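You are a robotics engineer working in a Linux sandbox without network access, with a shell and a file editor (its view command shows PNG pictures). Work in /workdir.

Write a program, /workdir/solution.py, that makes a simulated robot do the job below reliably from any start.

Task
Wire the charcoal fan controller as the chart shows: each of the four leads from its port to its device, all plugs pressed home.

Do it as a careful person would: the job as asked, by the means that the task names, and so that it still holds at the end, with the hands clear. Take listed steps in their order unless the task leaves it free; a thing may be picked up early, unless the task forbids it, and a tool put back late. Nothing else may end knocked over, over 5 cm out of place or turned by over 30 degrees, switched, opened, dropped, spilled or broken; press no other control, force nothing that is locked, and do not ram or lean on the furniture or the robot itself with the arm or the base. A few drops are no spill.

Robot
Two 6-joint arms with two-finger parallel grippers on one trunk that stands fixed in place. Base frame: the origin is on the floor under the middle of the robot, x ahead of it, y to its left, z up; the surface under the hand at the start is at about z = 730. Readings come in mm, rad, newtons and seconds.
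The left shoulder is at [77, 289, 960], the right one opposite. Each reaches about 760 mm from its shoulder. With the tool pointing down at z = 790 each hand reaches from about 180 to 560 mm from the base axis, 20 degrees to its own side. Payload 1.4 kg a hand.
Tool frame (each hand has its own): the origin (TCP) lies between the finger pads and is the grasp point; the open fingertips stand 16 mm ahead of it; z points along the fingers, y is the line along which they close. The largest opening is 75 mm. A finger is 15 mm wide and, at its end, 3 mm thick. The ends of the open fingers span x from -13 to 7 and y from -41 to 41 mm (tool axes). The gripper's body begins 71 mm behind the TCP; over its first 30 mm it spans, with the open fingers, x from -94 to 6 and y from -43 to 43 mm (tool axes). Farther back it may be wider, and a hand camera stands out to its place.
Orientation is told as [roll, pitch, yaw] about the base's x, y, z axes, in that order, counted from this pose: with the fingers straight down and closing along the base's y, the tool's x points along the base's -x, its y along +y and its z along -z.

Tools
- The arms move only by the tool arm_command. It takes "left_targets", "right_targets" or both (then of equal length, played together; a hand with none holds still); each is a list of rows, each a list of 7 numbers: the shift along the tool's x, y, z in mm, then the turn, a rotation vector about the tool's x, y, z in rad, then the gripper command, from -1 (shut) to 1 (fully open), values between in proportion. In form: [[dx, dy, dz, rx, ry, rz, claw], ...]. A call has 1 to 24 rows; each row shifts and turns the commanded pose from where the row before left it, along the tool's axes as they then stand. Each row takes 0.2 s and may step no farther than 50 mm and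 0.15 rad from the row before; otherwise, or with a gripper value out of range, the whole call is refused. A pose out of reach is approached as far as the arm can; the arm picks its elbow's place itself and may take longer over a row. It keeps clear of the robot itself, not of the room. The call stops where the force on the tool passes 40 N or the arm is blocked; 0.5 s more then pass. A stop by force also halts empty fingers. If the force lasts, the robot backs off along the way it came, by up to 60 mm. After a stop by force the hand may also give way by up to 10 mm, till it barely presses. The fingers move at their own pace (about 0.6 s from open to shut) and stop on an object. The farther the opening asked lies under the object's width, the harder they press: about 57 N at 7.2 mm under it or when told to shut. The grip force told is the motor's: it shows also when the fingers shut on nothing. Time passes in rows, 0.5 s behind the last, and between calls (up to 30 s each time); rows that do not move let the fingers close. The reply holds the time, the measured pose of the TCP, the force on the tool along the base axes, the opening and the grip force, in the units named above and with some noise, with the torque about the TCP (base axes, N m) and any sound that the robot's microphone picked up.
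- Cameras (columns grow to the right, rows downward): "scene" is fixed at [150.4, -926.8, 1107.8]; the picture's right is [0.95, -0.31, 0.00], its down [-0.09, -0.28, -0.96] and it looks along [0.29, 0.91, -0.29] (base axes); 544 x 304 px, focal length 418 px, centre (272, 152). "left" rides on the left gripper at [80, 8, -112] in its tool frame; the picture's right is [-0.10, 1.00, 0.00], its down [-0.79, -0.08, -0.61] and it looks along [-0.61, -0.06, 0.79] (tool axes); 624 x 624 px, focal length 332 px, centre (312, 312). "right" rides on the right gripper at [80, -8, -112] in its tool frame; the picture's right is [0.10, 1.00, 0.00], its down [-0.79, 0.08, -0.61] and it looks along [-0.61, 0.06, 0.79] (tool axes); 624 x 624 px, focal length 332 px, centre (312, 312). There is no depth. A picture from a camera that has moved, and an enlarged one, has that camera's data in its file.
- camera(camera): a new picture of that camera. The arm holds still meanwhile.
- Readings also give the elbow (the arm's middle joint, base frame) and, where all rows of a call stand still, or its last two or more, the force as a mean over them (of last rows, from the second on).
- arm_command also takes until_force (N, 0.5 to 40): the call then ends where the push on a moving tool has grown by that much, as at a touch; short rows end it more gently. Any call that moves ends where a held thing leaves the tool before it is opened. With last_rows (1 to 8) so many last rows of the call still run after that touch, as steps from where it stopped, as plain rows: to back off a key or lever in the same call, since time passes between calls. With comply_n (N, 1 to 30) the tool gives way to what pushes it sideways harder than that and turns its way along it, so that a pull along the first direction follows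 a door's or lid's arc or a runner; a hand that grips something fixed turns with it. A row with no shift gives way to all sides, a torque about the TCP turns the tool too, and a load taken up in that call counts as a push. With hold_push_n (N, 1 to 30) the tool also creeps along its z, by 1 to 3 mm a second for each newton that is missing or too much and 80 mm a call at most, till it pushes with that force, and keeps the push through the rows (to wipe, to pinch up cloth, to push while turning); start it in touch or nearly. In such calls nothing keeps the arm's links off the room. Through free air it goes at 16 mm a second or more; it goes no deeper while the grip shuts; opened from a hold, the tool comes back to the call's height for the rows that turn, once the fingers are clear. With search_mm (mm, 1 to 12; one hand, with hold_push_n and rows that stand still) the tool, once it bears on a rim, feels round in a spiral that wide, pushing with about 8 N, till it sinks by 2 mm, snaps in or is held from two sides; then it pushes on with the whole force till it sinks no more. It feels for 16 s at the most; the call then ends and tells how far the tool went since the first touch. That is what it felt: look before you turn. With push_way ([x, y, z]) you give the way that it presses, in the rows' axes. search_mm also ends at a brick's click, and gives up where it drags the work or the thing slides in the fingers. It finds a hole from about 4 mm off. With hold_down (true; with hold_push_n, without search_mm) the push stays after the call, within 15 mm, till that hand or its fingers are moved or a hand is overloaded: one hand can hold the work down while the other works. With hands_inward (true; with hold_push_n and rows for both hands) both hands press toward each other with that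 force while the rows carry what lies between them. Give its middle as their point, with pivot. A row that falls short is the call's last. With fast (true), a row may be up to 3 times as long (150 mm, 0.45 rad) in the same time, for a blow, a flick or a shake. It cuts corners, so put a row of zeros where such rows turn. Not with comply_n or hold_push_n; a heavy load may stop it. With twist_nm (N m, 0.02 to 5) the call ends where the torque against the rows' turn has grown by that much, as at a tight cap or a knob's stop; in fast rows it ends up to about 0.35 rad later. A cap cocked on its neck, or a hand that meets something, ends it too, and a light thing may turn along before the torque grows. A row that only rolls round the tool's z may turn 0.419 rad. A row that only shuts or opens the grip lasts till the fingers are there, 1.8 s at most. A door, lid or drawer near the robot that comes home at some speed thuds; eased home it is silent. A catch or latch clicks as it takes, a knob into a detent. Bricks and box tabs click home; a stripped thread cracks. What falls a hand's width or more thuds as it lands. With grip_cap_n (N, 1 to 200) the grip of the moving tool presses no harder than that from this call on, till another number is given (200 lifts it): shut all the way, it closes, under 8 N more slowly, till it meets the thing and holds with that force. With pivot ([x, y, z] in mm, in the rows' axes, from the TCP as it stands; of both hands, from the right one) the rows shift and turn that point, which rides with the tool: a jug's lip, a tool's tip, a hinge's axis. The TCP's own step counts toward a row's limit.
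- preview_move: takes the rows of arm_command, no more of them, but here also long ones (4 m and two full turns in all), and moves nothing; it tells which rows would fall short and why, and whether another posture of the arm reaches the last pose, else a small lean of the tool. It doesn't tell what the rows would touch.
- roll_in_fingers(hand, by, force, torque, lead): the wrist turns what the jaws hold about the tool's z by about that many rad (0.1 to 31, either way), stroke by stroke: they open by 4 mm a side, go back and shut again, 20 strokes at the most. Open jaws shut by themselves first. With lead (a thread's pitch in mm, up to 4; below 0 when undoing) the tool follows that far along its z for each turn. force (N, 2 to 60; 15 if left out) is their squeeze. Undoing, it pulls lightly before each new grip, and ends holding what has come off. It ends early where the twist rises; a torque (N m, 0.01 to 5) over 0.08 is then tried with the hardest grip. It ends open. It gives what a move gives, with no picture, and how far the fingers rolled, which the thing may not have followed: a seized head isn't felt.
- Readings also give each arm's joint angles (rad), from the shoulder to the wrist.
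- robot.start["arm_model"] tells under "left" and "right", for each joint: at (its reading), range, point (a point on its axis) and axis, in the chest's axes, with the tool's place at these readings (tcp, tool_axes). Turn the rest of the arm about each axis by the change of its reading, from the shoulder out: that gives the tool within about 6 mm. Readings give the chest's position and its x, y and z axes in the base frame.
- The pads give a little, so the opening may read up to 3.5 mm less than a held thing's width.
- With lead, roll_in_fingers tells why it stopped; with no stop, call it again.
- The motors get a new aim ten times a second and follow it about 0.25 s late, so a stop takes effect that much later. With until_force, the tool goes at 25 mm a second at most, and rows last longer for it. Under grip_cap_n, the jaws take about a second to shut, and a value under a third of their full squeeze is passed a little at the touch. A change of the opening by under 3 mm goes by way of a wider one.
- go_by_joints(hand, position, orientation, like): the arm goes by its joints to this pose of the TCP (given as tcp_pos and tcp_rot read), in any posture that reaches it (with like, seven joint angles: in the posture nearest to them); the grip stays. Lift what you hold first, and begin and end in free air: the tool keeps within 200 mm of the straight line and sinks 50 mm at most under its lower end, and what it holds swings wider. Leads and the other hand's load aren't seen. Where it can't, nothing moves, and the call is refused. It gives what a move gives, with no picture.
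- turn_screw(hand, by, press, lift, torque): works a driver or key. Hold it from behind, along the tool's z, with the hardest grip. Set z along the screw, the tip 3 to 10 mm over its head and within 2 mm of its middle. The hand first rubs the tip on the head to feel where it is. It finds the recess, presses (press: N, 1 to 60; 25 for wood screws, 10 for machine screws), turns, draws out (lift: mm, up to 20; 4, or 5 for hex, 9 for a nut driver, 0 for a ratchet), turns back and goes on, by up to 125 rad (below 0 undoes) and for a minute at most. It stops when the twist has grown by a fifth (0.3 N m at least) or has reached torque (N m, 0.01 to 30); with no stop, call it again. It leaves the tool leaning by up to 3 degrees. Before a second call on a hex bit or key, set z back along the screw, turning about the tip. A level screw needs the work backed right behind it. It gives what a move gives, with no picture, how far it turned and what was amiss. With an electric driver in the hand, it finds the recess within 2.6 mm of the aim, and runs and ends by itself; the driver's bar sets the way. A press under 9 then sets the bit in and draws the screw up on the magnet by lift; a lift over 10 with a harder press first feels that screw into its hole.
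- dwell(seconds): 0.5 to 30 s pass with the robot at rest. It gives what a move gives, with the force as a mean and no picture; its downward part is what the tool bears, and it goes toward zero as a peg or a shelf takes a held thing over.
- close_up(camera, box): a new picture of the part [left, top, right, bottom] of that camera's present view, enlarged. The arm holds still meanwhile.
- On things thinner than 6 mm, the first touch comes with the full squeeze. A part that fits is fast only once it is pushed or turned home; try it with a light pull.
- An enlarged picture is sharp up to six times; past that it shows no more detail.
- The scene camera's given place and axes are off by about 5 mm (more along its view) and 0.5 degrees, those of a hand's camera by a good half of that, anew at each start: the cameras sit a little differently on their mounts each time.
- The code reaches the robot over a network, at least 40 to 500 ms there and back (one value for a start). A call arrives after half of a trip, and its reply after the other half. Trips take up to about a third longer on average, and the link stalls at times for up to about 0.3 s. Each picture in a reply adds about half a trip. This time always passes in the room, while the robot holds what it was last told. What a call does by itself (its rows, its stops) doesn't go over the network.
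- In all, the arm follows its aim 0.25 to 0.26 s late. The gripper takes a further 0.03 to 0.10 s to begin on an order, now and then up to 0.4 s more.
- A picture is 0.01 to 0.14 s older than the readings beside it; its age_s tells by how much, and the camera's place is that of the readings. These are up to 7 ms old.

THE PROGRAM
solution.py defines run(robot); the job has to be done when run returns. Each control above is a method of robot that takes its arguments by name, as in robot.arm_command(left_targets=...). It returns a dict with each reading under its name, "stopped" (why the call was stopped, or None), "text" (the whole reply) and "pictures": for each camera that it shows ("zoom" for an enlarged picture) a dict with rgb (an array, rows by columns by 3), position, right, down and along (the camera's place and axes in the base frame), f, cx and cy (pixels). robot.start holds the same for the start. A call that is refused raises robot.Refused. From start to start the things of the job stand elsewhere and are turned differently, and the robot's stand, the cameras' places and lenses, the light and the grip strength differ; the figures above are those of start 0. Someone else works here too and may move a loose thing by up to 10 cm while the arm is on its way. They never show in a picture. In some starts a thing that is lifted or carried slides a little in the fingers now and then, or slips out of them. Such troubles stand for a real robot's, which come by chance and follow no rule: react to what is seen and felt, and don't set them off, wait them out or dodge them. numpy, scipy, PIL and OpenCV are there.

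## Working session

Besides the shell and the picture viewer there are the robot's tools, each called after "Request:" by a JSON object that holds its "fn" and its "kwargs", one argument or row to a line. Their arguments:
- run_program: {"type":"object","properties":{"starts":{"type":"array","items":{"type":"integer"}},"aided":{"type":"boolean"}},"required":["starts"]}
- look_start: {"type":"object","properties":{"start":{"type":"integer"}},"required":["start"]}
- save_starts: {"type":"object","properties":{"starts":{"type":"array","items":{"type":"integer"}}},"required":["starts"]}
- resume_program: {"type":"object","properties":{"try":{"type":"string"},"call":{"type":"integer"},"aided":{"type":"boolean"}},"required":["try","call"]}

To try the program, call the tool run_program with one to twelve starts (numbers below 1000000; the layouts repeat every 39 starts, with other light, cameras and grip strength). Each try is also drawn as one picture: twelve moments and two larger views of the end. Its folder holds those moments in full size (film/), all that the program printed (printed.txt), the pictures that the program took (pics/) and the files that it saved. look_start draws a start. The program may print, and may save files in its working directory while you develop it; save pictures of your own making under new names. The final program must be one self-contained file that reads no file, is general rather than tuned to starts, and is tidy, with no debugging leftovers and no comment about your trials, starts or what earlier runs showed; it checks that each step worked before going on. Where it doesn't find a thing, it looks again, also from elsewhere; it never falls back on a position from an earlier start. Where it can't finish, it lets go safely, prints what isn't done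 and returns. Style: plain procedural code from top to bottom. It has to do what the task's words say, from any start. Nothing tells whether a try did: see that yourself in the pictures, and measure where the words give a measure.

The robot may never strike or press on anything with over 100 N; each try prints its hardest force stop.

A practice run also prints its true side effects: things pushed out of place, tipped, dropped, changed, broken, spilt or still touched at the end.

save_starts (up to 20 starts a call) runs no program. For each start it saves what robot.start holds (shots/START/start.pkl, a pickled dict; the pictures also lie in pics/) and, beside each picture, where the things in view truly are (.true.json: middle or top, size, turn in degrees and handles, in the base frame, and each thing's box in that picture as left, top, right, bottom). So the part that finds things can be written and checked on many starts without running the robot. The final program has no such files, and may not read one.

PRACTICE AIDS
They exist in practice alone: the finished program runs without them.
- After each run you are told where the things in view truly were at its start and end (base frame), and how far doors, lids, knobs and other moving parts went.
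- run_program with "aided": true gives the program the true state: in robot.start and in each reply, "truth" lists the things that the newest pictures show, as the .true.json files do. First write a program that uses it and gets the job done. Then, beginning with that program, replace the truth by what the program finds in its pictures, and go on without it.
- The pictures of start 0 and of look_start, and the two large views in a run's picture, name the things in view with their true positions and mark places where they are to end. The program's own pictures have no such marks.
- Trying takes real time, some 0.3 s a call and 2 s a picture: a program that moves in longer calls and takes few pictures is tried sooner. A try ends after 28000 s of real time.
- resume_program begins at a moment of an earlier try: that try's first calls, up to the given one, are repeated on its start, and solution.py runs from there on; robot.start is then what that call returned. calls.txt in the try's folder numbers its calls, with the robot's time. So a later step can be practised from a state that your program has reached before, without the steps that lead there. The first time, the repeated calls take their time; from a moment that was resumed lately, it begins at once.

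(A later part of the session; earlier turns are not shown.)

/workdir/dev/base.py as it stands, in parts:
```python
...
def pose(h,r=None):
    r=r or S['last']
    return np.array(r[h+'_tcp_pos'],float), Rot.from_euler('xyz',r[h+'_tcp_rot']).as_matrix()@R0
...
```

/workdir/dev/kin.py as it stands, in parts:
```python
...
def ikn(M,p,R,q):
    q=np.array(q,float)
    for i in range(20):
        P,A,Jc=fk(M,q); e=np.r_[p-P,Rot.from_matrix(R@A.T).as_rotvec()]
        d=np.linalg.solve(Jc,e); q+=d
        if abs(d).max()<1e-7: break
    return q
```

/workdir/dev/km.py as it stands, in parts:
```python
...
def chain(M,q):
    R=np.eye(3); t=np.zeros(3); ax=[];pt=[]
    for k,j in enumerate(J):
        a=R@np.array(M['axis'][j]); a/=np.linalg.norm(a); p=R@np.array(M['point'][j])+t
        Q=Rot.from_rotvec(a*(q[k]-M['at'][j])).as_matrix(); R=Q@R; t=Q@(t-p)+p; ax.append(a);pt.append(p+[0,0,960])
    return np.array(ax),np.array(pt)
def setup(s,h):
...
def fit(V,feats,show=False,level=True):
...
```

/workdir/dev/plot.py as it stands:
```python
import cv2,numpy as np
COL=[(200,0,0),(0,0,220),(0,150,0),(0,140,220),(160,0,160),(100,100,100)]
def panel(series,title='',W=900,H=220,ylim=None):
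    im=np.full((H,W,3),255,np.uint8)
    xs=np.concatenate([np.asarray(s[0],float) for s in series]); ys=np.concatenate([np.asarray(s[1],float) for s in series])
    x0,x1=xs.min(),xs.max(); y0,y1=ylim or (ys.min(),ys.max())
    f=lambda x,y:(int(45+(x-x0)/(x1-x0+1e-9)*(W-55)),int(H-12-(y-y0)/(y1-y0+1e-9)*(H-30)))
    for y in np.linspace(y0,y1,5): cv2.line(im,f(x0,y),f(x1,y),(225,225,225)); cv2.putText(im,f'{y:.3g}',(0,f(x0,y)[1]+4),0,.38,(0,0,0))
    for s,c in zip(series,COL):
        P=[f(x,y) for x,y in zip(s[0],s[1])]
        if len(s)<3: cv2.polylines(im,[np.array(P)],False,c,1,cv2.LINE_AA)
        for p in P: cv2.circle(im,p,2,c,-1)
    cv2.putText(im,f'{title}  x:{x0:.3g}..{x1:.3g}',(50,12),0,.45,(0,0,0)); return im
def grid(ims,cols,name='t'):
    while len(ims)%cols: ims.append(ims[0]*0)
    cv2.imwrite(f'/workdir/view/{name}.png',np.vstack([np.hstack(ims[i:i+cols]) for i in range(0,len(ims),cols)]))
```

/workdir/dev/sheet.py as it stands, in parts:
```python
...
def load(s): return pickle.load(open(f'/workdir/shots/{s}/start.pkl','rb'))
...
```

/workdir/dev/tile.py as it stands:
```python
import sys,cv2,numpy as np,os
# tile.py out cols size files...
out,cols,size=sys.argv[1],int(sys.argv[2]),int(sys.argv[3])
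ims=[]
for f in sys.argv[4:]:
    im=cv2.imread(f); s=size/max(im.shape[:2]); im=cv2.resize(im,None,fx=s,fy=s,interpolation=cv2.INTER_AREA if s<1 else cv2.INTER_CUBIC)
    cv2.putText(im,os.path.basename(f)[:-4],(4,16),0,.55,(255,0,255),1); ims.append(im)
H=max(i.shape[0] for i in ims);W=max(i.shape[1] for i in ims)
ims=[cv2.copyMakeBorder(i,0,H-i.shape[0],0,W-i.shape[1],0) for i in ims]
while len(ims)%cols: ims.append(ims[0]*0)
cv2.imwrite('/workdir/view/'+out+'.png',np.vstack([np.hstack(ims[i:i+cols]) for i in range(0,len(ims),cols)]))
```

View /workdir/view/t.png

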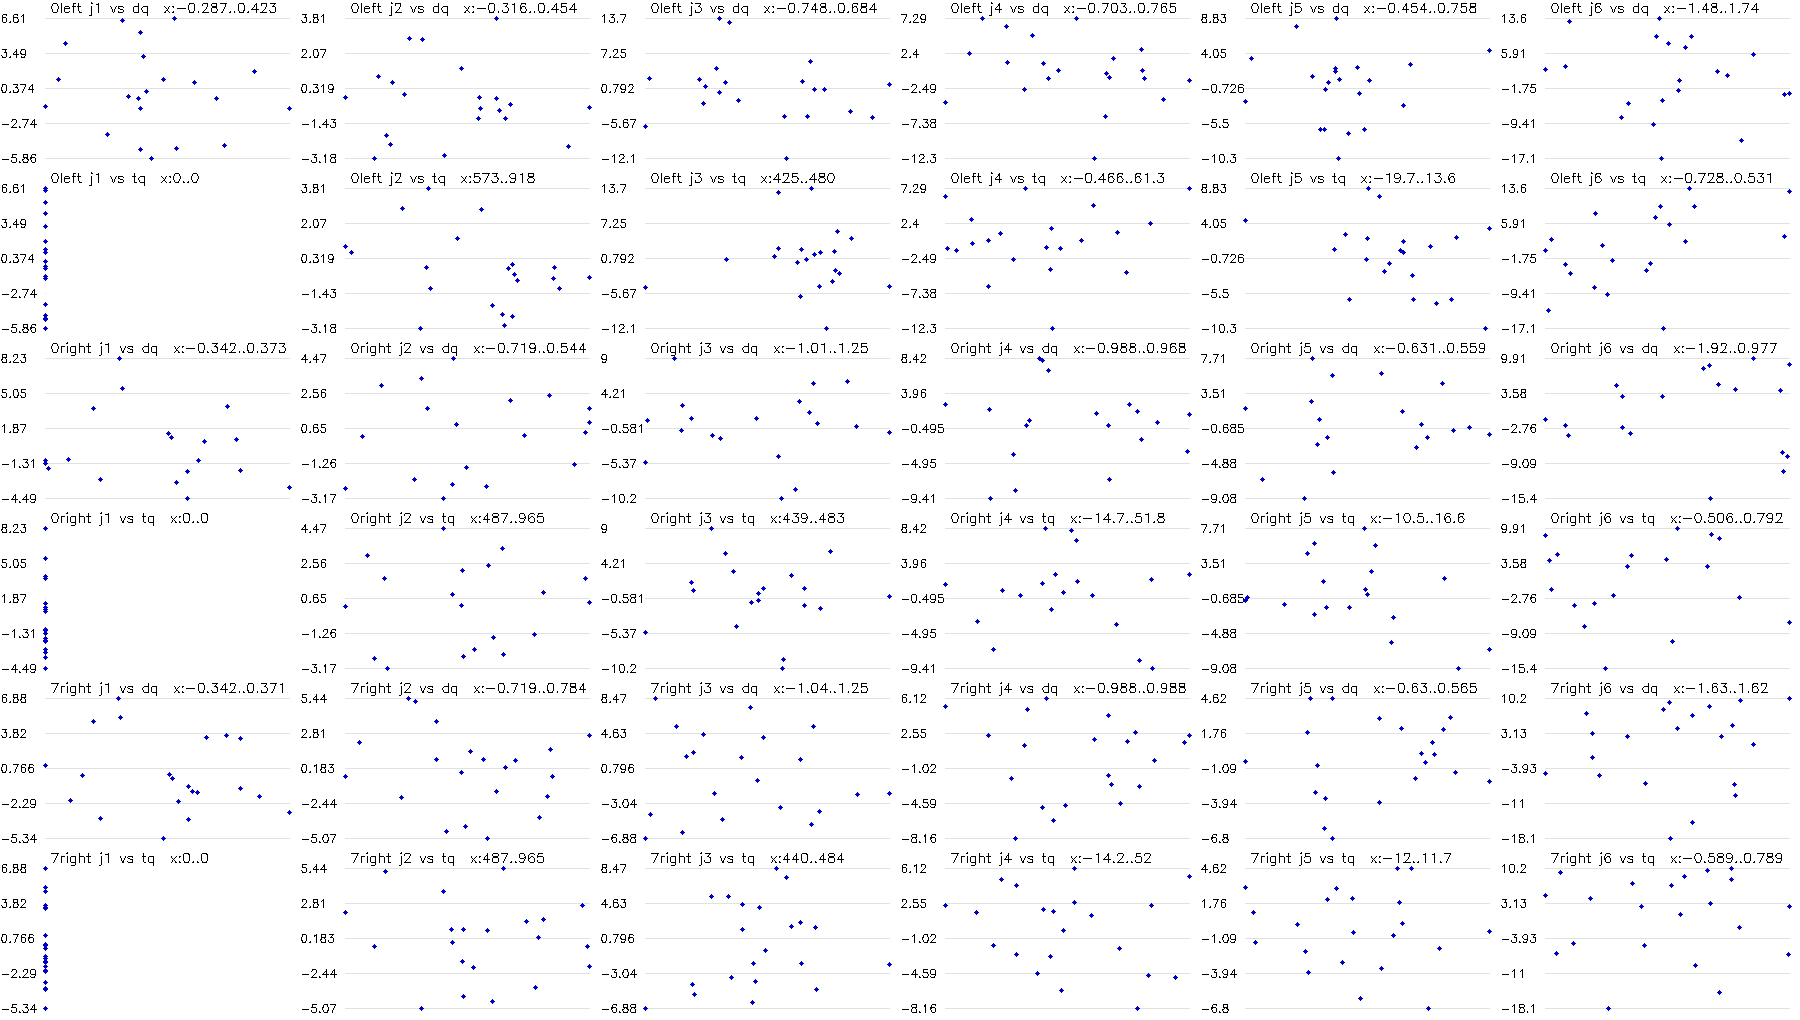

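```bash
cd /workdir/dev && export OMP_NUM_THREADS=1 && cat > km3.py <<'E'
from km import *
from plot import *
ims=[]
for s in (0,7,9):
    for h in ('left','right'):
        V=setup(s,h); print(s,h)
        Q=[np.array(pickle.load(open(f'../runs/016_start{s}/{h}{k:02d}.pkl','rb'))[1][h+'_joint angles'])[J] for k in range(26)]
        W=[]
        for v in V:
            k=[i for i in range(26) if np.allclose(Q[i],v['q'])][0]
            if k: v['dq']=Q[k]-Q[k-1]; W.append(v)
        V=W
        x,r=fit(V,lambda v:np.c_[np.eye(6)[:,1:]],level=False)
        x,r=fit(V,lambda v:np.c_[np.eye(6)[:,1:],np.diag(v['tq']/300)[:,1:4]],level=False)
        E=[]
        for v,e in zip(V,r):
            Jc=np.array([np.r_[np.cross(a,v['c']-p),a*1e3] for a,p in zip(v['ax'],v['pt'])]).T
            E.append(np.linalg.solve(Jc,e)*1e3)
        E=np.array(E); print('  joint rms',E.std(0))
        if s==0 or h=='right' and s==7:
          for k in range(6): ims.append(panel([([v['dq'][k] for v in V],E[:,k],0)],f'{s}{h} j{k+1} vs dq',W=300,H=170))
          for k in range(6): ims.append(panel([([v['q'][k] for v in V],E[:,k],0)],f'{s}{h} j{k+1} vs q',W=300,H=170))
        x,r=fit(V,lambda v:np.c_[np.eye(6)[:,1:],np.diag(v['tq']/300)[:,1:4],np.diag(np.clip(v['dq']/.02,-1,1))],level=False)
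grid(ims,6)
E
time python km3.py
```

```text
0 left
  rms [0.45 0.44 0.26 1.52 1.28 2.75] base [280.9   26.63 763.73  -8.42] [-7.3  51.91] cam [ 1.81 -3.1  -0.04 -5.15  3.28  1.91] 
     par [  1.   16.6 -16.1 -37.1 -71.7]
  rms [0.46 0.41 0.24 1.37 1.28 2.76] base [280.73  26.94 764.75  -8.62] [-7.03 51.76] cam [ 1.83 -3.2   0.   -5.26  3.26  1.86] 
     par [ -3.9  18.1 -13.5 -36.8 -71.9   1.1  -2.1  17.6]
  joint rms [2.01 0.89 1.57 1.32 1.76 1.45]
  rms [0.32 0.21 0.16 1.04 1.19 0.88] base [280.95  26.06 764.6   -9.55] [-7.3  54.23] cam [ 1.82 -2.79 -0.72 -5.56  3.33  2.05] 
     par [  1.7   0.7 -12.1 -39.1 -72.1   1.9   4.9  13.2  -2.5  -0.6   0.3  -0.   -1.2  -1.2]
0 right
  rms [0.53 0.54 0.37 1.82 1.72 1.81] base [292.03  29.9  764.6   -7.92] [ 7.97 50.79] cam [0.12 0.9  3.77 0.39 1.   0.93] 
     par [  1.4   6.5 -28.8  34.5  43.7]
  rms [0.45 0.51 0.31 1.41 1.63 1.8 ] base [291.43  29.42 767.09  -8.55] [ 7.9  50.91] cam [0.24 0.48 3.92 0.26 1.07 0.97] 
     par [ -8.8  -4.5 -20.7  34.7  44.3   2.4   3.4  39.6]
  joint rms [2.07 1.09 2.11 1.76 1.83 1.11]
  rms [0.25 0.25 0.23 0.97 1.01 0.68] base [291.55  29.28 765.72 -11.67] [ 3.45 55.38] cam [ 0.37  1.53  2.86 -0.07  0.28  0.3 ] 
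     par [  3.  -20.3 -19.3  34.9  46.7   2.1  10.3  26.8  -2.5  -0.4   0.2  -0.2  -2.   -0.9]
7 left
  rms [0.5  0.6  0.43 1.75 1.31 2.64] base [320.93  75.48 770.73  -1.7 ] [-8.91 36.52] cam [-0.54 -0.36 -1.75 -0.8   3.8   2.92] 
     par [-6.5  3.1 65.4 -8.1 35.6]
  rms [0.51 0.57 0.4  1.45 1.15 2.64] base [320.65  75.96 772.28  -2.07] [-8.46 36.4 ] cam [-0.47 -0.54 -1.69 -0.96  3.81  2.92] 
     par [-13.6   5.8  69.2  -7.8  35.1   1.7  -3.6  29.3]
  joint rms [2.41 1.33 2.08 1.74 1.46 1.33]
  rms [0.26 0.35 0.29 1.03 0.84 0.96] base [320.48  75.   772.5   -3.66] [-8.9  39.61] cam [-0.56  0.16 -2.57 -1.22  3.81  2.93] 
     par [ -9.8  -6.8  70.8 -10.6  34.5   2.6   1.   27.   -2.6  -1.2  -0.1  -0.   -1.   -0.9]
7 right
  rms [0.42 0.51 0.32 1.14 1.38 1.69] base [342.9   96.18 769.27  12.85] [18.33 48.1 ] cam [ 0.86 -1.64 -1.51  1.05  1.36  1.03] 
     par [ -1.8   2.  -52.7 -55.1  78. ]
  rms [0.37 0.47 0.28 1.09 1.15 1.7 ] base [342.47  95.72 771.85  12.09] [18.98 47.45] cam [ 0.89 -1.94 -1.38  0.86  1.38  1.09] 
     par [-13.7  -7.2 -46.3 -54.9  78.7   2.5   3.9  28.4]
  joint rms [1.61 1.38 2.32 1.85 1.23 1.1 ]
  rms [0.2  0.2  0.27 0.95 0.98 0.73] base [343.58  95.31 770.83   9.13] [15.1  48.97] cam [ 0.96 -1.02 -2.25  0.57  0.82  0.8 ] 
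     par [ -3.1 -17.9 -44.8 -52.9  80.4   1.7   7.3  17.7  -2.2   0.    0.2  -0.2  -1.   -0.8]
9 left
  rms [0.53 0.55 0.36 1.66 1.15 2.31] base [326.49  75.87 763.2   -4.46] [-5.33 55.06] cam [ 1.45 -1.21  0.07 -1.9  -0.38 -1.21] 
     par [  5.8  14.3   8.8 -13.8  45.6]
  rms [0.54 0.48 0.34 1.43 1.16 2.3 ] base [326.03  76.58 764.77  -4.54] [-4.49 54.94] cam [ 1.47 -1.37  0.12 -1.93 -0.63 -1.43] 
     par [ -5.1   8.9  12.8 -12.9  45.4   2.7   2.5  26.2]
  joint rms [2.2  1.33 2.28 1.83 1.7  1.21]
  rms [0.36 0.29 0.26 0.86 0.89 0.92] base [325.96  75.52 764.91  -5.99] [-5.26 57.81] cam [ 1.38 -0.68 -0.68 -2.36 -0.46 -1.29] 
     par [  0.6  -2.2  14.3 -15.9  45.    2.9   6.2  20.   -2.2  -0.8  -0.   -0.   -1.5  -1. ]
9 right
  rms [0.58 0.5  0.42 1.9  2.26 1.92] base [319.89  83.92 766.38   7.74] [10.6  48.88] cam [-2.72 -0.3   0.74 -4.49  5.64  5.46] 
     par [ -4.5  17.1  29.4 -13.6   7.5]
  rms [0.47 0.46 0.35 1.54 2.13 1.92] base [319.32  83.39 769.37   7.12] [10.77 48.6 ] cam [-2.61 -0.63  0.81 -4.73  5.75  5.53] 
     par [-16.3   7.2  37.7 -13.3   8.1   2.5   2.7  41.6]
  joint rms [1.94 1.44 1.57 1.82 2.15 1.66]
  rms [0.29 0.27 0.32 1.17 1.56 1.1 ] base [319.83  83.22 768.33   4.15] [ 6.92 52.11] cam [-2.55  0.28 -0.11 -5.06  4.6   4.7 ] 
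     par [ -8.3 -15.8  40.5 -13.2  10.6   3.2  13.7  30.4  -2.4  -0.5   0.7  -0.1  -1.8  -1.5]
real	0m9.436s
user	0m9.276s
sys	0m0.124s
```

View /workdir/view/t.png

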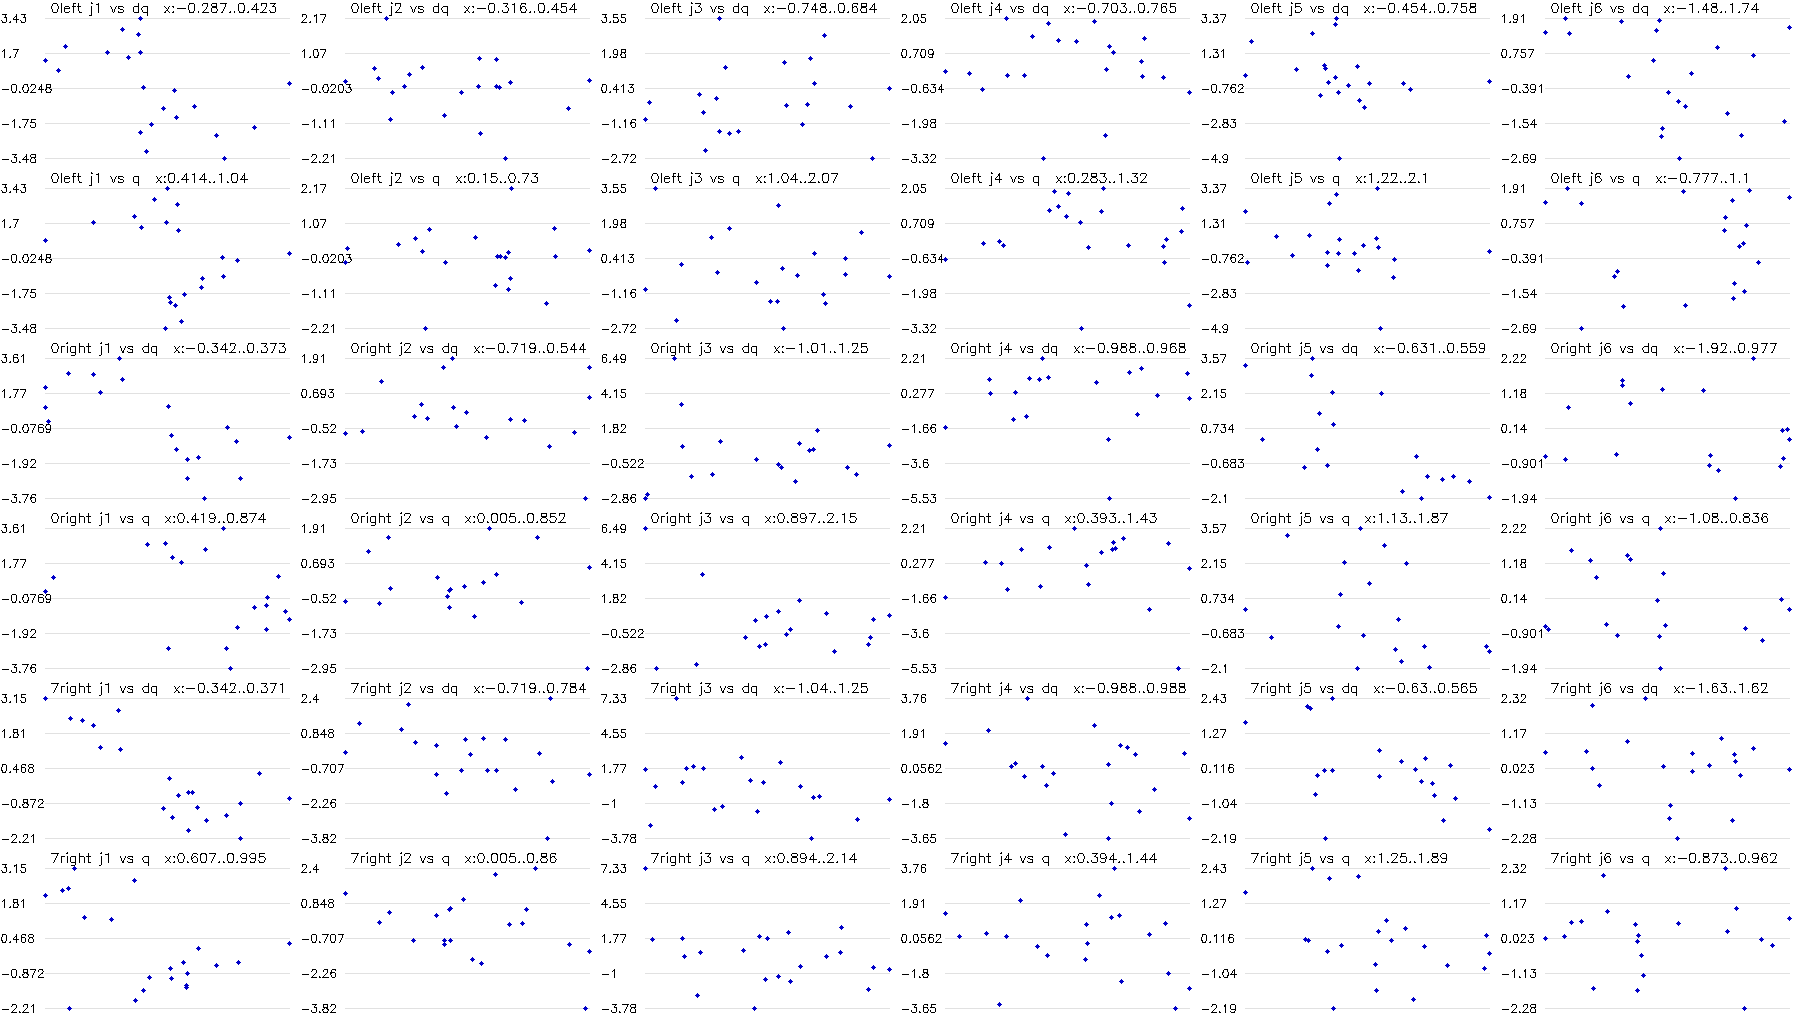

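```bash
cd /workdir && ls runs/010_start0 runs/011_start0 runs/012_start0 runs/013_start0 runs/014_start0 runs/015_start0 runs/015_start1 | tr '\n' ' '; ls runs/016_start0/pics | head -5; head -5 runs/016_start0/calls.txt; cat dev/e11.py dev/e12.py | head -80
```

```text
runs/010_start0: a2.pkl a2.png b0.pkl b0.png b1.pkl b1.png b2.pkl b2.png b3.pkl b3.png calls.txt end.pkl end.png film film.png log.pkl pics printed.txt scene.pkl scene.png solution.py  runs/011_start0: b0.pkl b0.png b1.pkl b1.png b2.pkl b2.png b3.pkl b3.png calls.txt film film.png log.pkl pics printed.txt solution.py  runs/012_start0: b0.pkl b0.png b1.pkl b1.png b2.pkl b2.png b3.pkl b3.png b4.pkl b4.png b5.pkl b5.png b6.pkl b6.png b7.pkl b7.png calls.txt film film.png log.pkl pics printed.txt solution.py  runs/013_start0: a.pkl a.png b00.pkl b00.png b01.pkl b01.png b02.pkl b02.png b03.pkl b03.png b04.pkl b04.png b05.pkl b05.png b06.pkl b06.png b07.pkl b07.png b08.pkl b08.png b09.pkl b09.png b10.pkl b10.png calls.txt film film.png log.pkl pics printed.txt solution.py  runs/014_start0: b00.pkl b00.png b01.pkl b01.png b02.pkl b02.png b03.pkl b03.png b04.pkl b04.png b05.pkl b05.png b06.pkl b06.png b07.pkl b07.png b08.pkl b08.png b09.pkl b09.png b10.pkl b10.png b11.pkl b11.png b12.pkl b12.png b13.pkl b13.png b14.pkl b14.png b15.pkl b15.png b16.pkl b16.png b17.pkl b17.png calls.txt film film.png log.pkl pics printed.txt solution.py  runs/015_start0: calls.txt film film.png fr.pkl log.pkl pics printed.txt solution.py  runs/015_start1: calls.txt film film.png fr.pkl log.pkl pics printed.txt solution.py 000_left.json
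000_left.png
000_right.json
000_right.png
000_scene.json
1 2.4 s arm_command
2 3.8 s arm_command
3 6.0 s arm_command
4 6.1 s camera
5 8.3 s arm_command
def tail(r): print('     ',r['text'].split('chest axes')[-1][55:].strip())
def run(robot):
    init(robot)
    h='right'
    T,R=pose(h)
    r=call('arm_command',right_targets=[[0,0,0,0,0,0,-1]]*2,hold_push_n=12,search_mm=4,push_way=list(R.T@[0,0,-1.])); show(h); tail(r)
    zoom(h,[240,170,384,314],'b00'); inhand(h,'red')
    CMD.clear()
    for i in range(5):
        r=move(h,cmd(h)[0]+[0,0,-5]); show(h); tail(r)
        zoom(h,[240,170,384,314],f'b{i+1:02d}'); inhand(h,'red')
    for i in range(5,17):
        r=move(h,cmd(h)[0]+[0,0,6]); show(h); tail(r)
        zoom(h,[240,170,384,314],f'b{i+1:02d}'); inhand(h,'red')
    dump()
def run(robot):
    init(robot)
    h='right'; M=robot.start['arm_model'][h]
    go('left',[330,350,930],ori(-10,0),n=0)
    R=ori(5,22); p=np.array([430,-100,840.])
    go(h,p,R,n=0)
    r=call('go_by_joints',hand=h,position=list(p+[0,0,10]),orientation=[0,-np.radians(22),np.radians(5)]); show(h); print(r['text'][-200:])
    CMD[h]=(p+[0,0,10],R)
    q0=ikn(M,p+[0,0,10],R,np.array(r[h+'_joint angles'])[J]); q=q0.copy()
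    data=[]
    def step(d):
        nonlocal q
        q=q+d; P,A,_=fk(M,q); r=move(h,P,A); data.append((q.copy(),r['time'],np.array(r[h+'_joint angles'])[J],pose(h),r[h+'_wrist_force'],r[h+'_torque']))
    s=np.array([1,1,1,1,1,1.])
    for k in range(2): step(0*s)
    for k in range(10): step(.003*s)
    for k in range(3): step(0*s)
    for k in range(20): step(-.003*s)
    for k in range(3): step(0*s)
    for k in range(8): step(.008*s)
    for k in range(8): step(-.008*s)
    for k in range(3): step(.03*s); step(0*s)
    for k in range(3): step(-.03*s); step(0*s)
    rng=np.random.default_rng(0)
    for k in range(50): step(rng.normal(0,.008,6)-.2*(q-q0))
    pickle.dump((M,data),open('fr.pkl','wb'))
    dump()
```

```bash
cd /workdir && python dev/tile.py t 3 560 runs/010_start0/{b0,b3,end}.png runs/012_start0/{b0,b7}.png runs/014_start0/{b00,b05,b12,b17}.png; cat dev/e7.py
```

```text
def run(robot):
    init(robot)
    h='right'
    for i in range(4):
        move(h,cmd(h)[0]+[0,5,0]); show(h)
        zoom(h,[240,190,384,334],f'b{i}'); inhand(h,'red')
    move(h,cmd(h)[0]+[0,-15,10])
    go(h,[338,-150,830],ori(0,10),n=0)
    sz(h,'a2',w=45); inhand(h,'red')
    zoom(h,[240,190,384,334],f'end')
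    dump()
```

View /workdir/view/t.png

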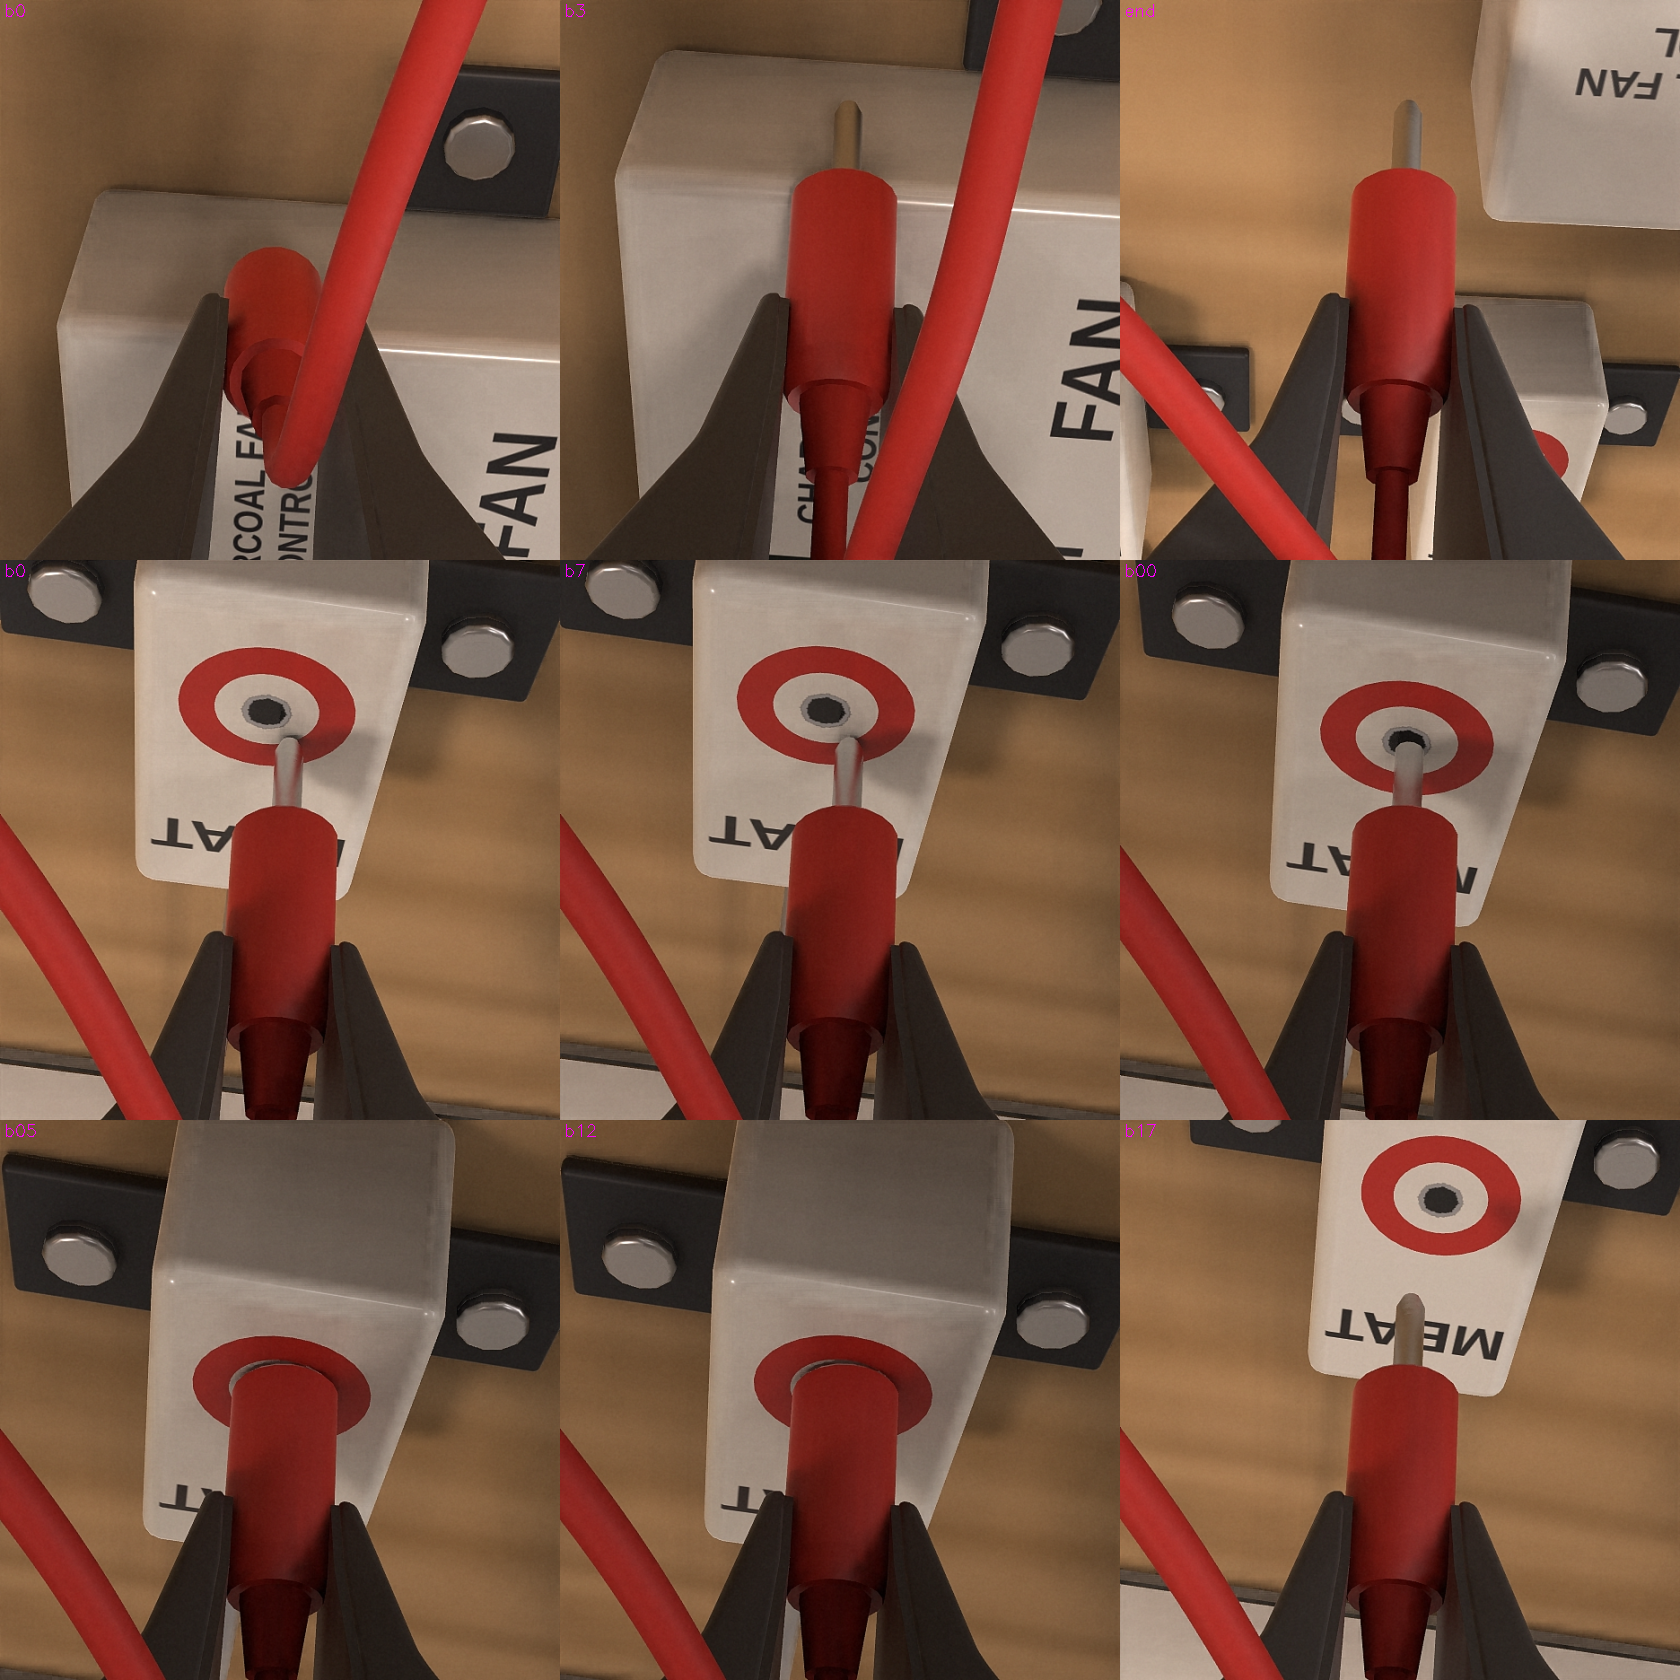

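```bash
cd /workdir/dev && export OMP_NUM_THREADS=1 && cat > lag.py <<'E'
from km import *
from plot import *
ims=[]
for s in (0,7,9):
  L=pickle.load(open(f'../runs/016_start{s}/log.pkl','rb')); st=pickle.load(open(f'../shots/{s}/start.pkl','rb'))
  for h in ('left','right'):
    M=st['arm_model'][h]; p,R=pose(h,st); q=np.array(st[h+'_joint angles'])[J]; D_=[]
    for i,(n,kw,r,_) in enumerate(L):
        if h+'_targets' not in kw: continue
        Q=[]
        for row in kw[h+'_targets']:
            p=p+R@row[:3]; R=R@Rot.from_rotvec(row[3:6]).as_matrix(); q=ikn(M,p,R,q); Q.append(q)
        if len(Q)<3 or i+1>=len(L) or L[i+1][0]!='camera': continue
        qm=ikn(M,*pose(h,r),q); qn=ikn(M,*pose(h,L[i+1][2]),q); ax,pt=chain(M,q); mh=p+R@[-40,0,-120]; lev=lambda m,k:np.cross(m-pt[k],[0,0,-1.])@ax[k]
        tq=np.array([lev(mh,k) for k in range(6)]); tq[1]+=.8*lev(pt[3],1)+.8*lev(pt[2],1); tq[2]+=.8*lev(pt[3],2)
        D_.append((q-qm,Q[-1]-Q[-2],tq,qn-qm))
    E,V,T,N=[np.array(a) for a in zip(*D_)]
    print(s,h,'after-drift rms',(N.std(0)*1e3).round(1))
    for k in range(6):
        A=np.c_[np.ones(len(E)),np.sign(V[:,k]),(T[:,k]-T[:,k].mean())/300]; ok=abs(V[:,k])>.004
        x=np.linalg.lstsq(A[ok],E[ok,k]*1e3,rcond=None)[0]; print('   j',k+1,x.round(1),(E[ok,k]*1e3-A[ok]@x).std().round(1),end=' |')
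        if s!=9: ims.append(panel([(V[:,k],E[:,k]*1e3,0)],f'{s}{h} j{k+1}',W=300,H=200))
    print()
grid(ims,6)
E
python lag.py
```

```text
Traceback (most recent call last):
  File "/workdir/dev/lag.py", line 14, in <module>
    qm=ikn(M,*pose(h,r),q); qn=ikn(M,*pose(h,L[i+1][2]),q); ax,pt=chain(M,q); mh=p+R@[-40,0,-120]; lev=lambda m,k:np.cross(m-pt[k],[0,0,-1.])@ax[k]
                                      ~~~~^^^^^^^^^^^^^
  File "/workdir/dev/base.py", line 8, in pose
    return np.array(r[h+'_tcp_pos'],float), Rot.from_euler('xyz',r[h+'_tcp_rot']).as_matrix()@R0
                    ~^^^^^^^^^^^^^^
KeyError: 'left_tcp_pos'
```

View /workdir/view/t.png

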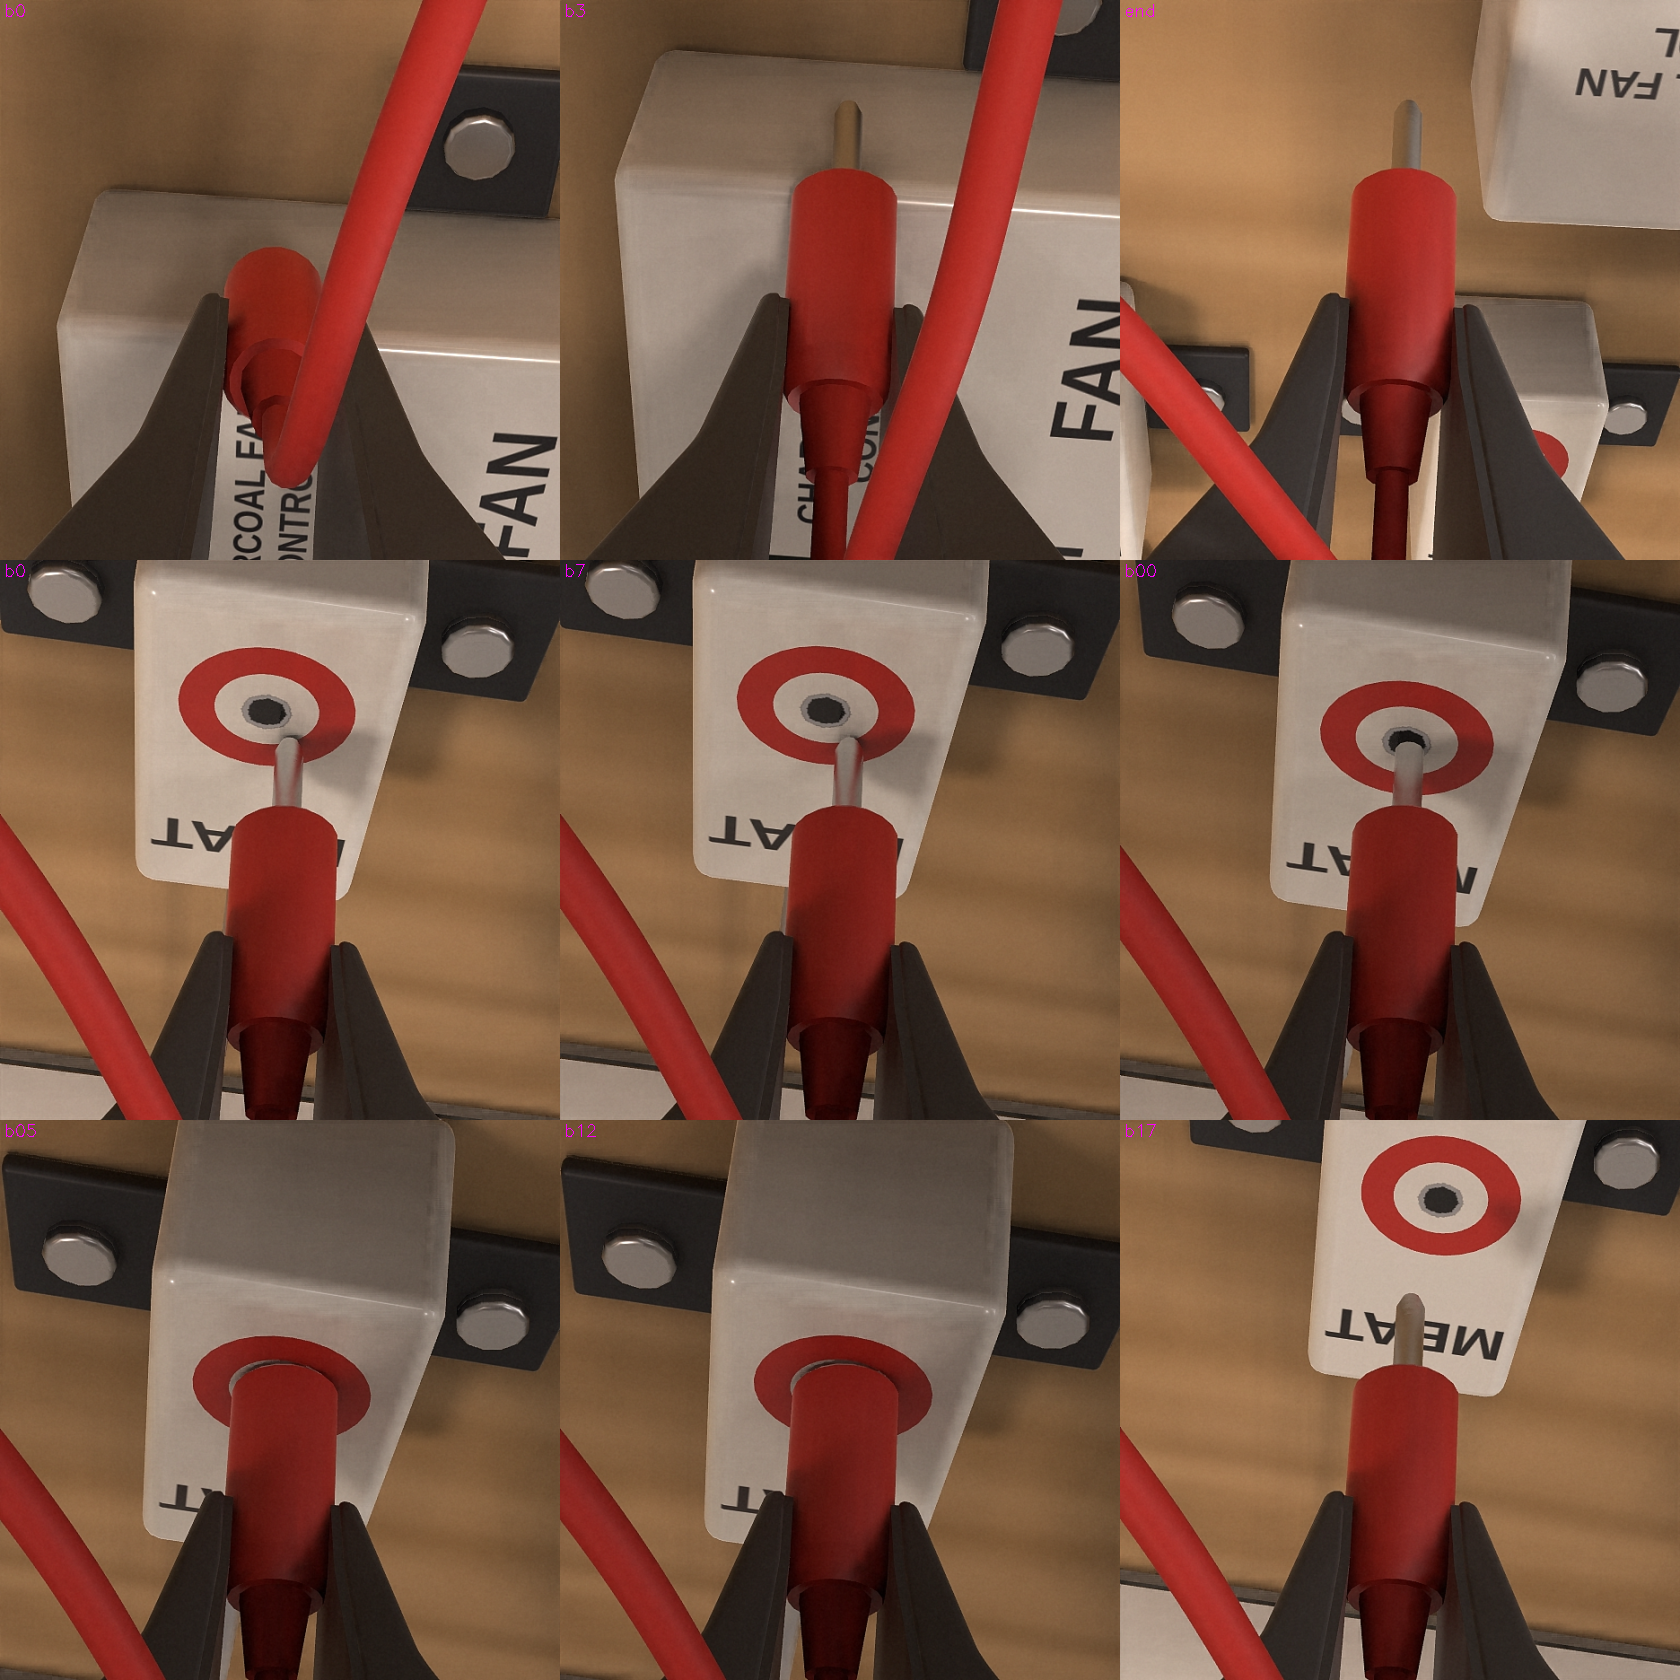

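```bash
cd /workdir/dev && export OMP_NUM_THREADS=1 && sed -i 's/qn=ikn(M,\*pose(h,L\[i+1\]\[2\]),q)/qn=qm/' lag.py && python lag.py; python - <<'E'
import pickle,numpy as np
from base import *
np.set_printoptions(precision=4,suppress=True)
L=pickle.load(open('../runs/016_start0/log.pkl','rb')); print([l[2] for l in L if l[0]=='camera'][0].keys())
X=[]
for k in range(26):
    pic,r=pickle.load(open(f'../runs/016_start0/right{k:02d}.pkl','rb')); p,R=pose('right',r)
    X.append(np.r_[R.T@(pic['position']-p),Rot.from_matrix(R.T@np.array([pic['right'],pic['down'],pic['along']]).T).as_rotvec()])
X=np.array(X); print(X.mean(0),X.std(0)); print(pic['right'],pic['position'])
E
```

```text
0 left after-drift rms [0. 0. 0. 0. 0. 0.]
   j 1 [1.  5.2 0. ] 2.0 |   j 2 [ 3.  12.1  6.6] 2.9 |   j 3 [-5.6  8.6 -6.8] 4.0 |   j 4 [2.4 7.1 1.4] 4.0 |   j 5 [  2.4   7.5 -47.1] 2.4 |   j 6 [ 0.5  7.7 47.1] 2.3 |
0 right after-drift rms [0. 0. 0. 0. 0. 0.]
   j 1 [-2.5  4.6  0. ] 2.1 |   j 2 [ 1.  13.   0.9] 4.0 |   j 3 [-4.4 10.3 19.2] 5.0 |   j 4 [  3.3   3.2 -51.9] 4.1 |   j 5 [ -2.7   7.3 -58.7] 2.6 |   j 6 [ -0.9   8.6 -86.5] 3.0 |
7 left after-drift rms [0. 0. 0. 0. 0. 0.]
   j 1 [1.8 3.2 0. ] 2.5 |   j 2 [ 2.1 13.7  5.2] 4.6 |   j 3 [-3.7  9.7  7.3] 7.3 |   j 4 [  1.4   7.4 -16.7] 5.6 |   j 5 [ 1.2  7.  15.8] 2.2 |   j 6 [  0.8   8.  -15.1] 3.8 |
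7 right after-drift rms [0. 0. 0. 0. 0. 0.]
   j 1 [-2.6  4.1  0. ] 2.3 |   j 2 [ 1.4 11.3  1.3] 2.6 |   j 3 [ -2.2   9.5 -12.4] 5.0 |   j 4 [  1.1   4.  -32.4] 5.4 |   j 5 [ -1.5   5.4 -52.9] 2.8 |   j 6 [  -1.9    7.8 -351.4] 3.5 |
9 left after-drift rms [0. 0. 0. 0. 0. 0.]
   j 1 [0.3 3.2 0. ] 2.2 |   j 2 [ 1.6 12.6  4.3] 5.3 |   j 3 [ -5.3  12.8 -35.5] 5.8 |   j 4 [ 2.8  6.3 13.7] 4.0 |   j 5 [ -0.7   6.4 -31.6] 2.1 |   j 6 [ 0.2  7.6 30.1] 2.9 |
9 right after-drift rms [0. 0. 0. 0. 0. 0.]
   j 1 [-3.5  4.6  0. ] 3.5 |   j 2 [-1.1 13.3 -3.5] 4.4 |   j 3 [-1.4  8.8  9.6] 7.9 |   j 4 [  1.9   6.9 -18.7] 6.8 |   j 5 [-3.8  8.5 -4.9] 2.7 |   j 6 [  -2.4    7.9 -176. ] 4.0 |
dict_keys(['stopped', 'text', 'taken', 'truth'])
[  79.8761   -7.3702 -110.9541   -0.5331   -0.4837    1.4151] [0.4472 0.3326 0.2206 0.0012 0.0011 0.001 ]
[-0.9112  0.3869 -0.1414] [ 329.1 -168.8  977.7]
```

```bash
cd /workdir && ls runs/00[3-9]_start0/*.pkl | tr '\n' ' '; python - <<'E'
import pickle,glob
for f in sorted(glob.glob('/workdir/runs/0*_start0/*.pkl')):
    try:
        p,r=pickle.load(open(f,'rb'))
        if p['f']<340 and p['rgb'].shape[0]==624 and r['right_opening']<70: print(f,r['right_opening'],p['position'])
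    except Exception as e: pass
E
```

```text
runs/003_start0/gripper_side.pkl runs/003_start0/log.pkl runs/003_start0/plug_side.pkl runs/003_start0/plug_side_zoom.pkl runs/003_start0/plug_top.pkl runs/003_start0/plug_zoom.pkl runs/003_start0/scene.pkl runs/003_start0/scene_zoom.pkl runs/003_start0/sock.pkl runs/003_start0/sock_zoom.pkl runs/004_start0/grip.pkl runs/004_start0/gside.pkl runs/004_start0/lift.pkl runs/004_start0/liftz.pkl runs/004_start0/log.pkl runs/004_start0/pre.pkl runs/004_start0/pre2.pkl runs/004_start0/scene.pkl runs/004_start0/scene1.pkl runs/004_start0/sz0.pkl runs/004_start0/sz1.pkl runs/005_start0/a0.pkl runs/005_start0/a1.pkl runs/005_start0/b0.pkl runs/005_start0/b1.pkl runs/005_start0/b2.pkl runs/005_start0/b3.pkl runs/005_start0/b4.pkl runs/005_start0/end.pkl runs/005_start0/log.pkl runs/005_start0/scene.pkl runs/006_start0/a1.pkl runs/006_start0/b0.pkl runs/006_start0/b1.pkl runs/006_start0/b2.pkl runs/006_start0/b3.pkl runs/006_start0/b4.pkl runs/006_start0/b5.pkl runs/006_start0/end.pkl runs/006_start0/log.pkl runs/006_start0/scene.pkl runs/007_start0/a1.pkl runs/007_start0/a2.pkl runs/007_start0/b0.pkl runs/007_start0/b1.pkl runs/007_start0/b2.pkl runs/007_start0/b3.pkl runs/007_start0/b4.pkl runs/007_start0/b5.pkl runs/007_start0/b6.pkl runs/007_start0/end.pkl runs/007_start0/log.pkl runs/007_start0/scene.pkl runs/007_start0/w0.pkl runs/007_start0/w1.pkl runs/008_start0/all.pkl runs/008_start0/log.pkl runs/008_start0/own.pkl runs/008_start0/own12.pkl runs/008_start0/scene.pkl runs/008_start0/tip.pkl runs/009_start0/a0.pkl runs/009_start0/a1.pkl runs/009_start0/a2.pkl runs/009_start0/b0.pkl runs/009_start0/b1.pkl runs/009_start0/b2.pkl runs/009_start0/b3.pkl runs/009_start0/b4.pkl runs/009_start0/b5.pkl runs/009_start0/b6.pkl runs/009_start0/end.pkl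 runs/009_start0/log.pkl runs/009_start0/own0.pkl runs/009_start0/scene.pkl /workdir/runs/004_start0/grip.pkl 11.0 [ 393.7 -367.5  770.9]
/workdir/runs/004_start0/lift.pkl 11.0 [ 386.9 -380.1  933.9]
/workdir/runs/004_start0/pre.pkl 33.4 [ 394.1 -367.9  829.7]
/workdir/runs/004_start0/pre2.pkl 33.4 [ 393.  -367.6  785.4]
/workdir/runs/005_start0/end.pkl 11.4 [ 356.9 -396.9  904. ]
/workdir/runs/006_start0/end.pkl 11.4 [ 360.1 -401.7  903.3]
/workdir/runs/007_start0/end.pkl 11.4 [ 340.5 -190.3  895.4]
/workdir/runs/007_start0/w0.pkl 11.0 [ 342.1 -163.7  922.1]
/workdir/runs/007_start0/w1.pkl 11.0 [ 344.  -228.7  921.3]
```

```bash
cd /workdir && python - <<'E'
import cv2,numpy as np
ims=[]
for f in ('runs/016_start0/rightopen.png','runs/004_start0/pre2.png','runs/007_start0/w0.png','runs/016_start0/leftopen.png'):
    im=cv2.imread(f); im=(255*(im/255.)**.6).astype(np.uint8); im=cv2.resize(im[200:520],None,fx=1.5,fy=1.5,interpolation=cv2.INTER_CUBIC)
    for u in range(0,624,50): cv2.line(im,(int(u*1.5),0),(int(u*1.5),480),(0,255,0),1); cv2.putText(im,str(u),(int(u*1.5),12),0,.4,(255,0,255))
    for v in range(200,520,50): cv2.line(im,(0,int((v-200)*1.5)),(936,int((v-200)*1.5)),(0,255,0),1); cv2.putText(im,str(v),(0,int((v-200)*1.5)+12),0,.4,(255,0,255))
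    ims.append(im)
cv2.imwrite('view/t.png',np.vstack([np.hstack(ims[:2]),np.hstack(ims[2:])]))
E
```

```text
(no output)
```

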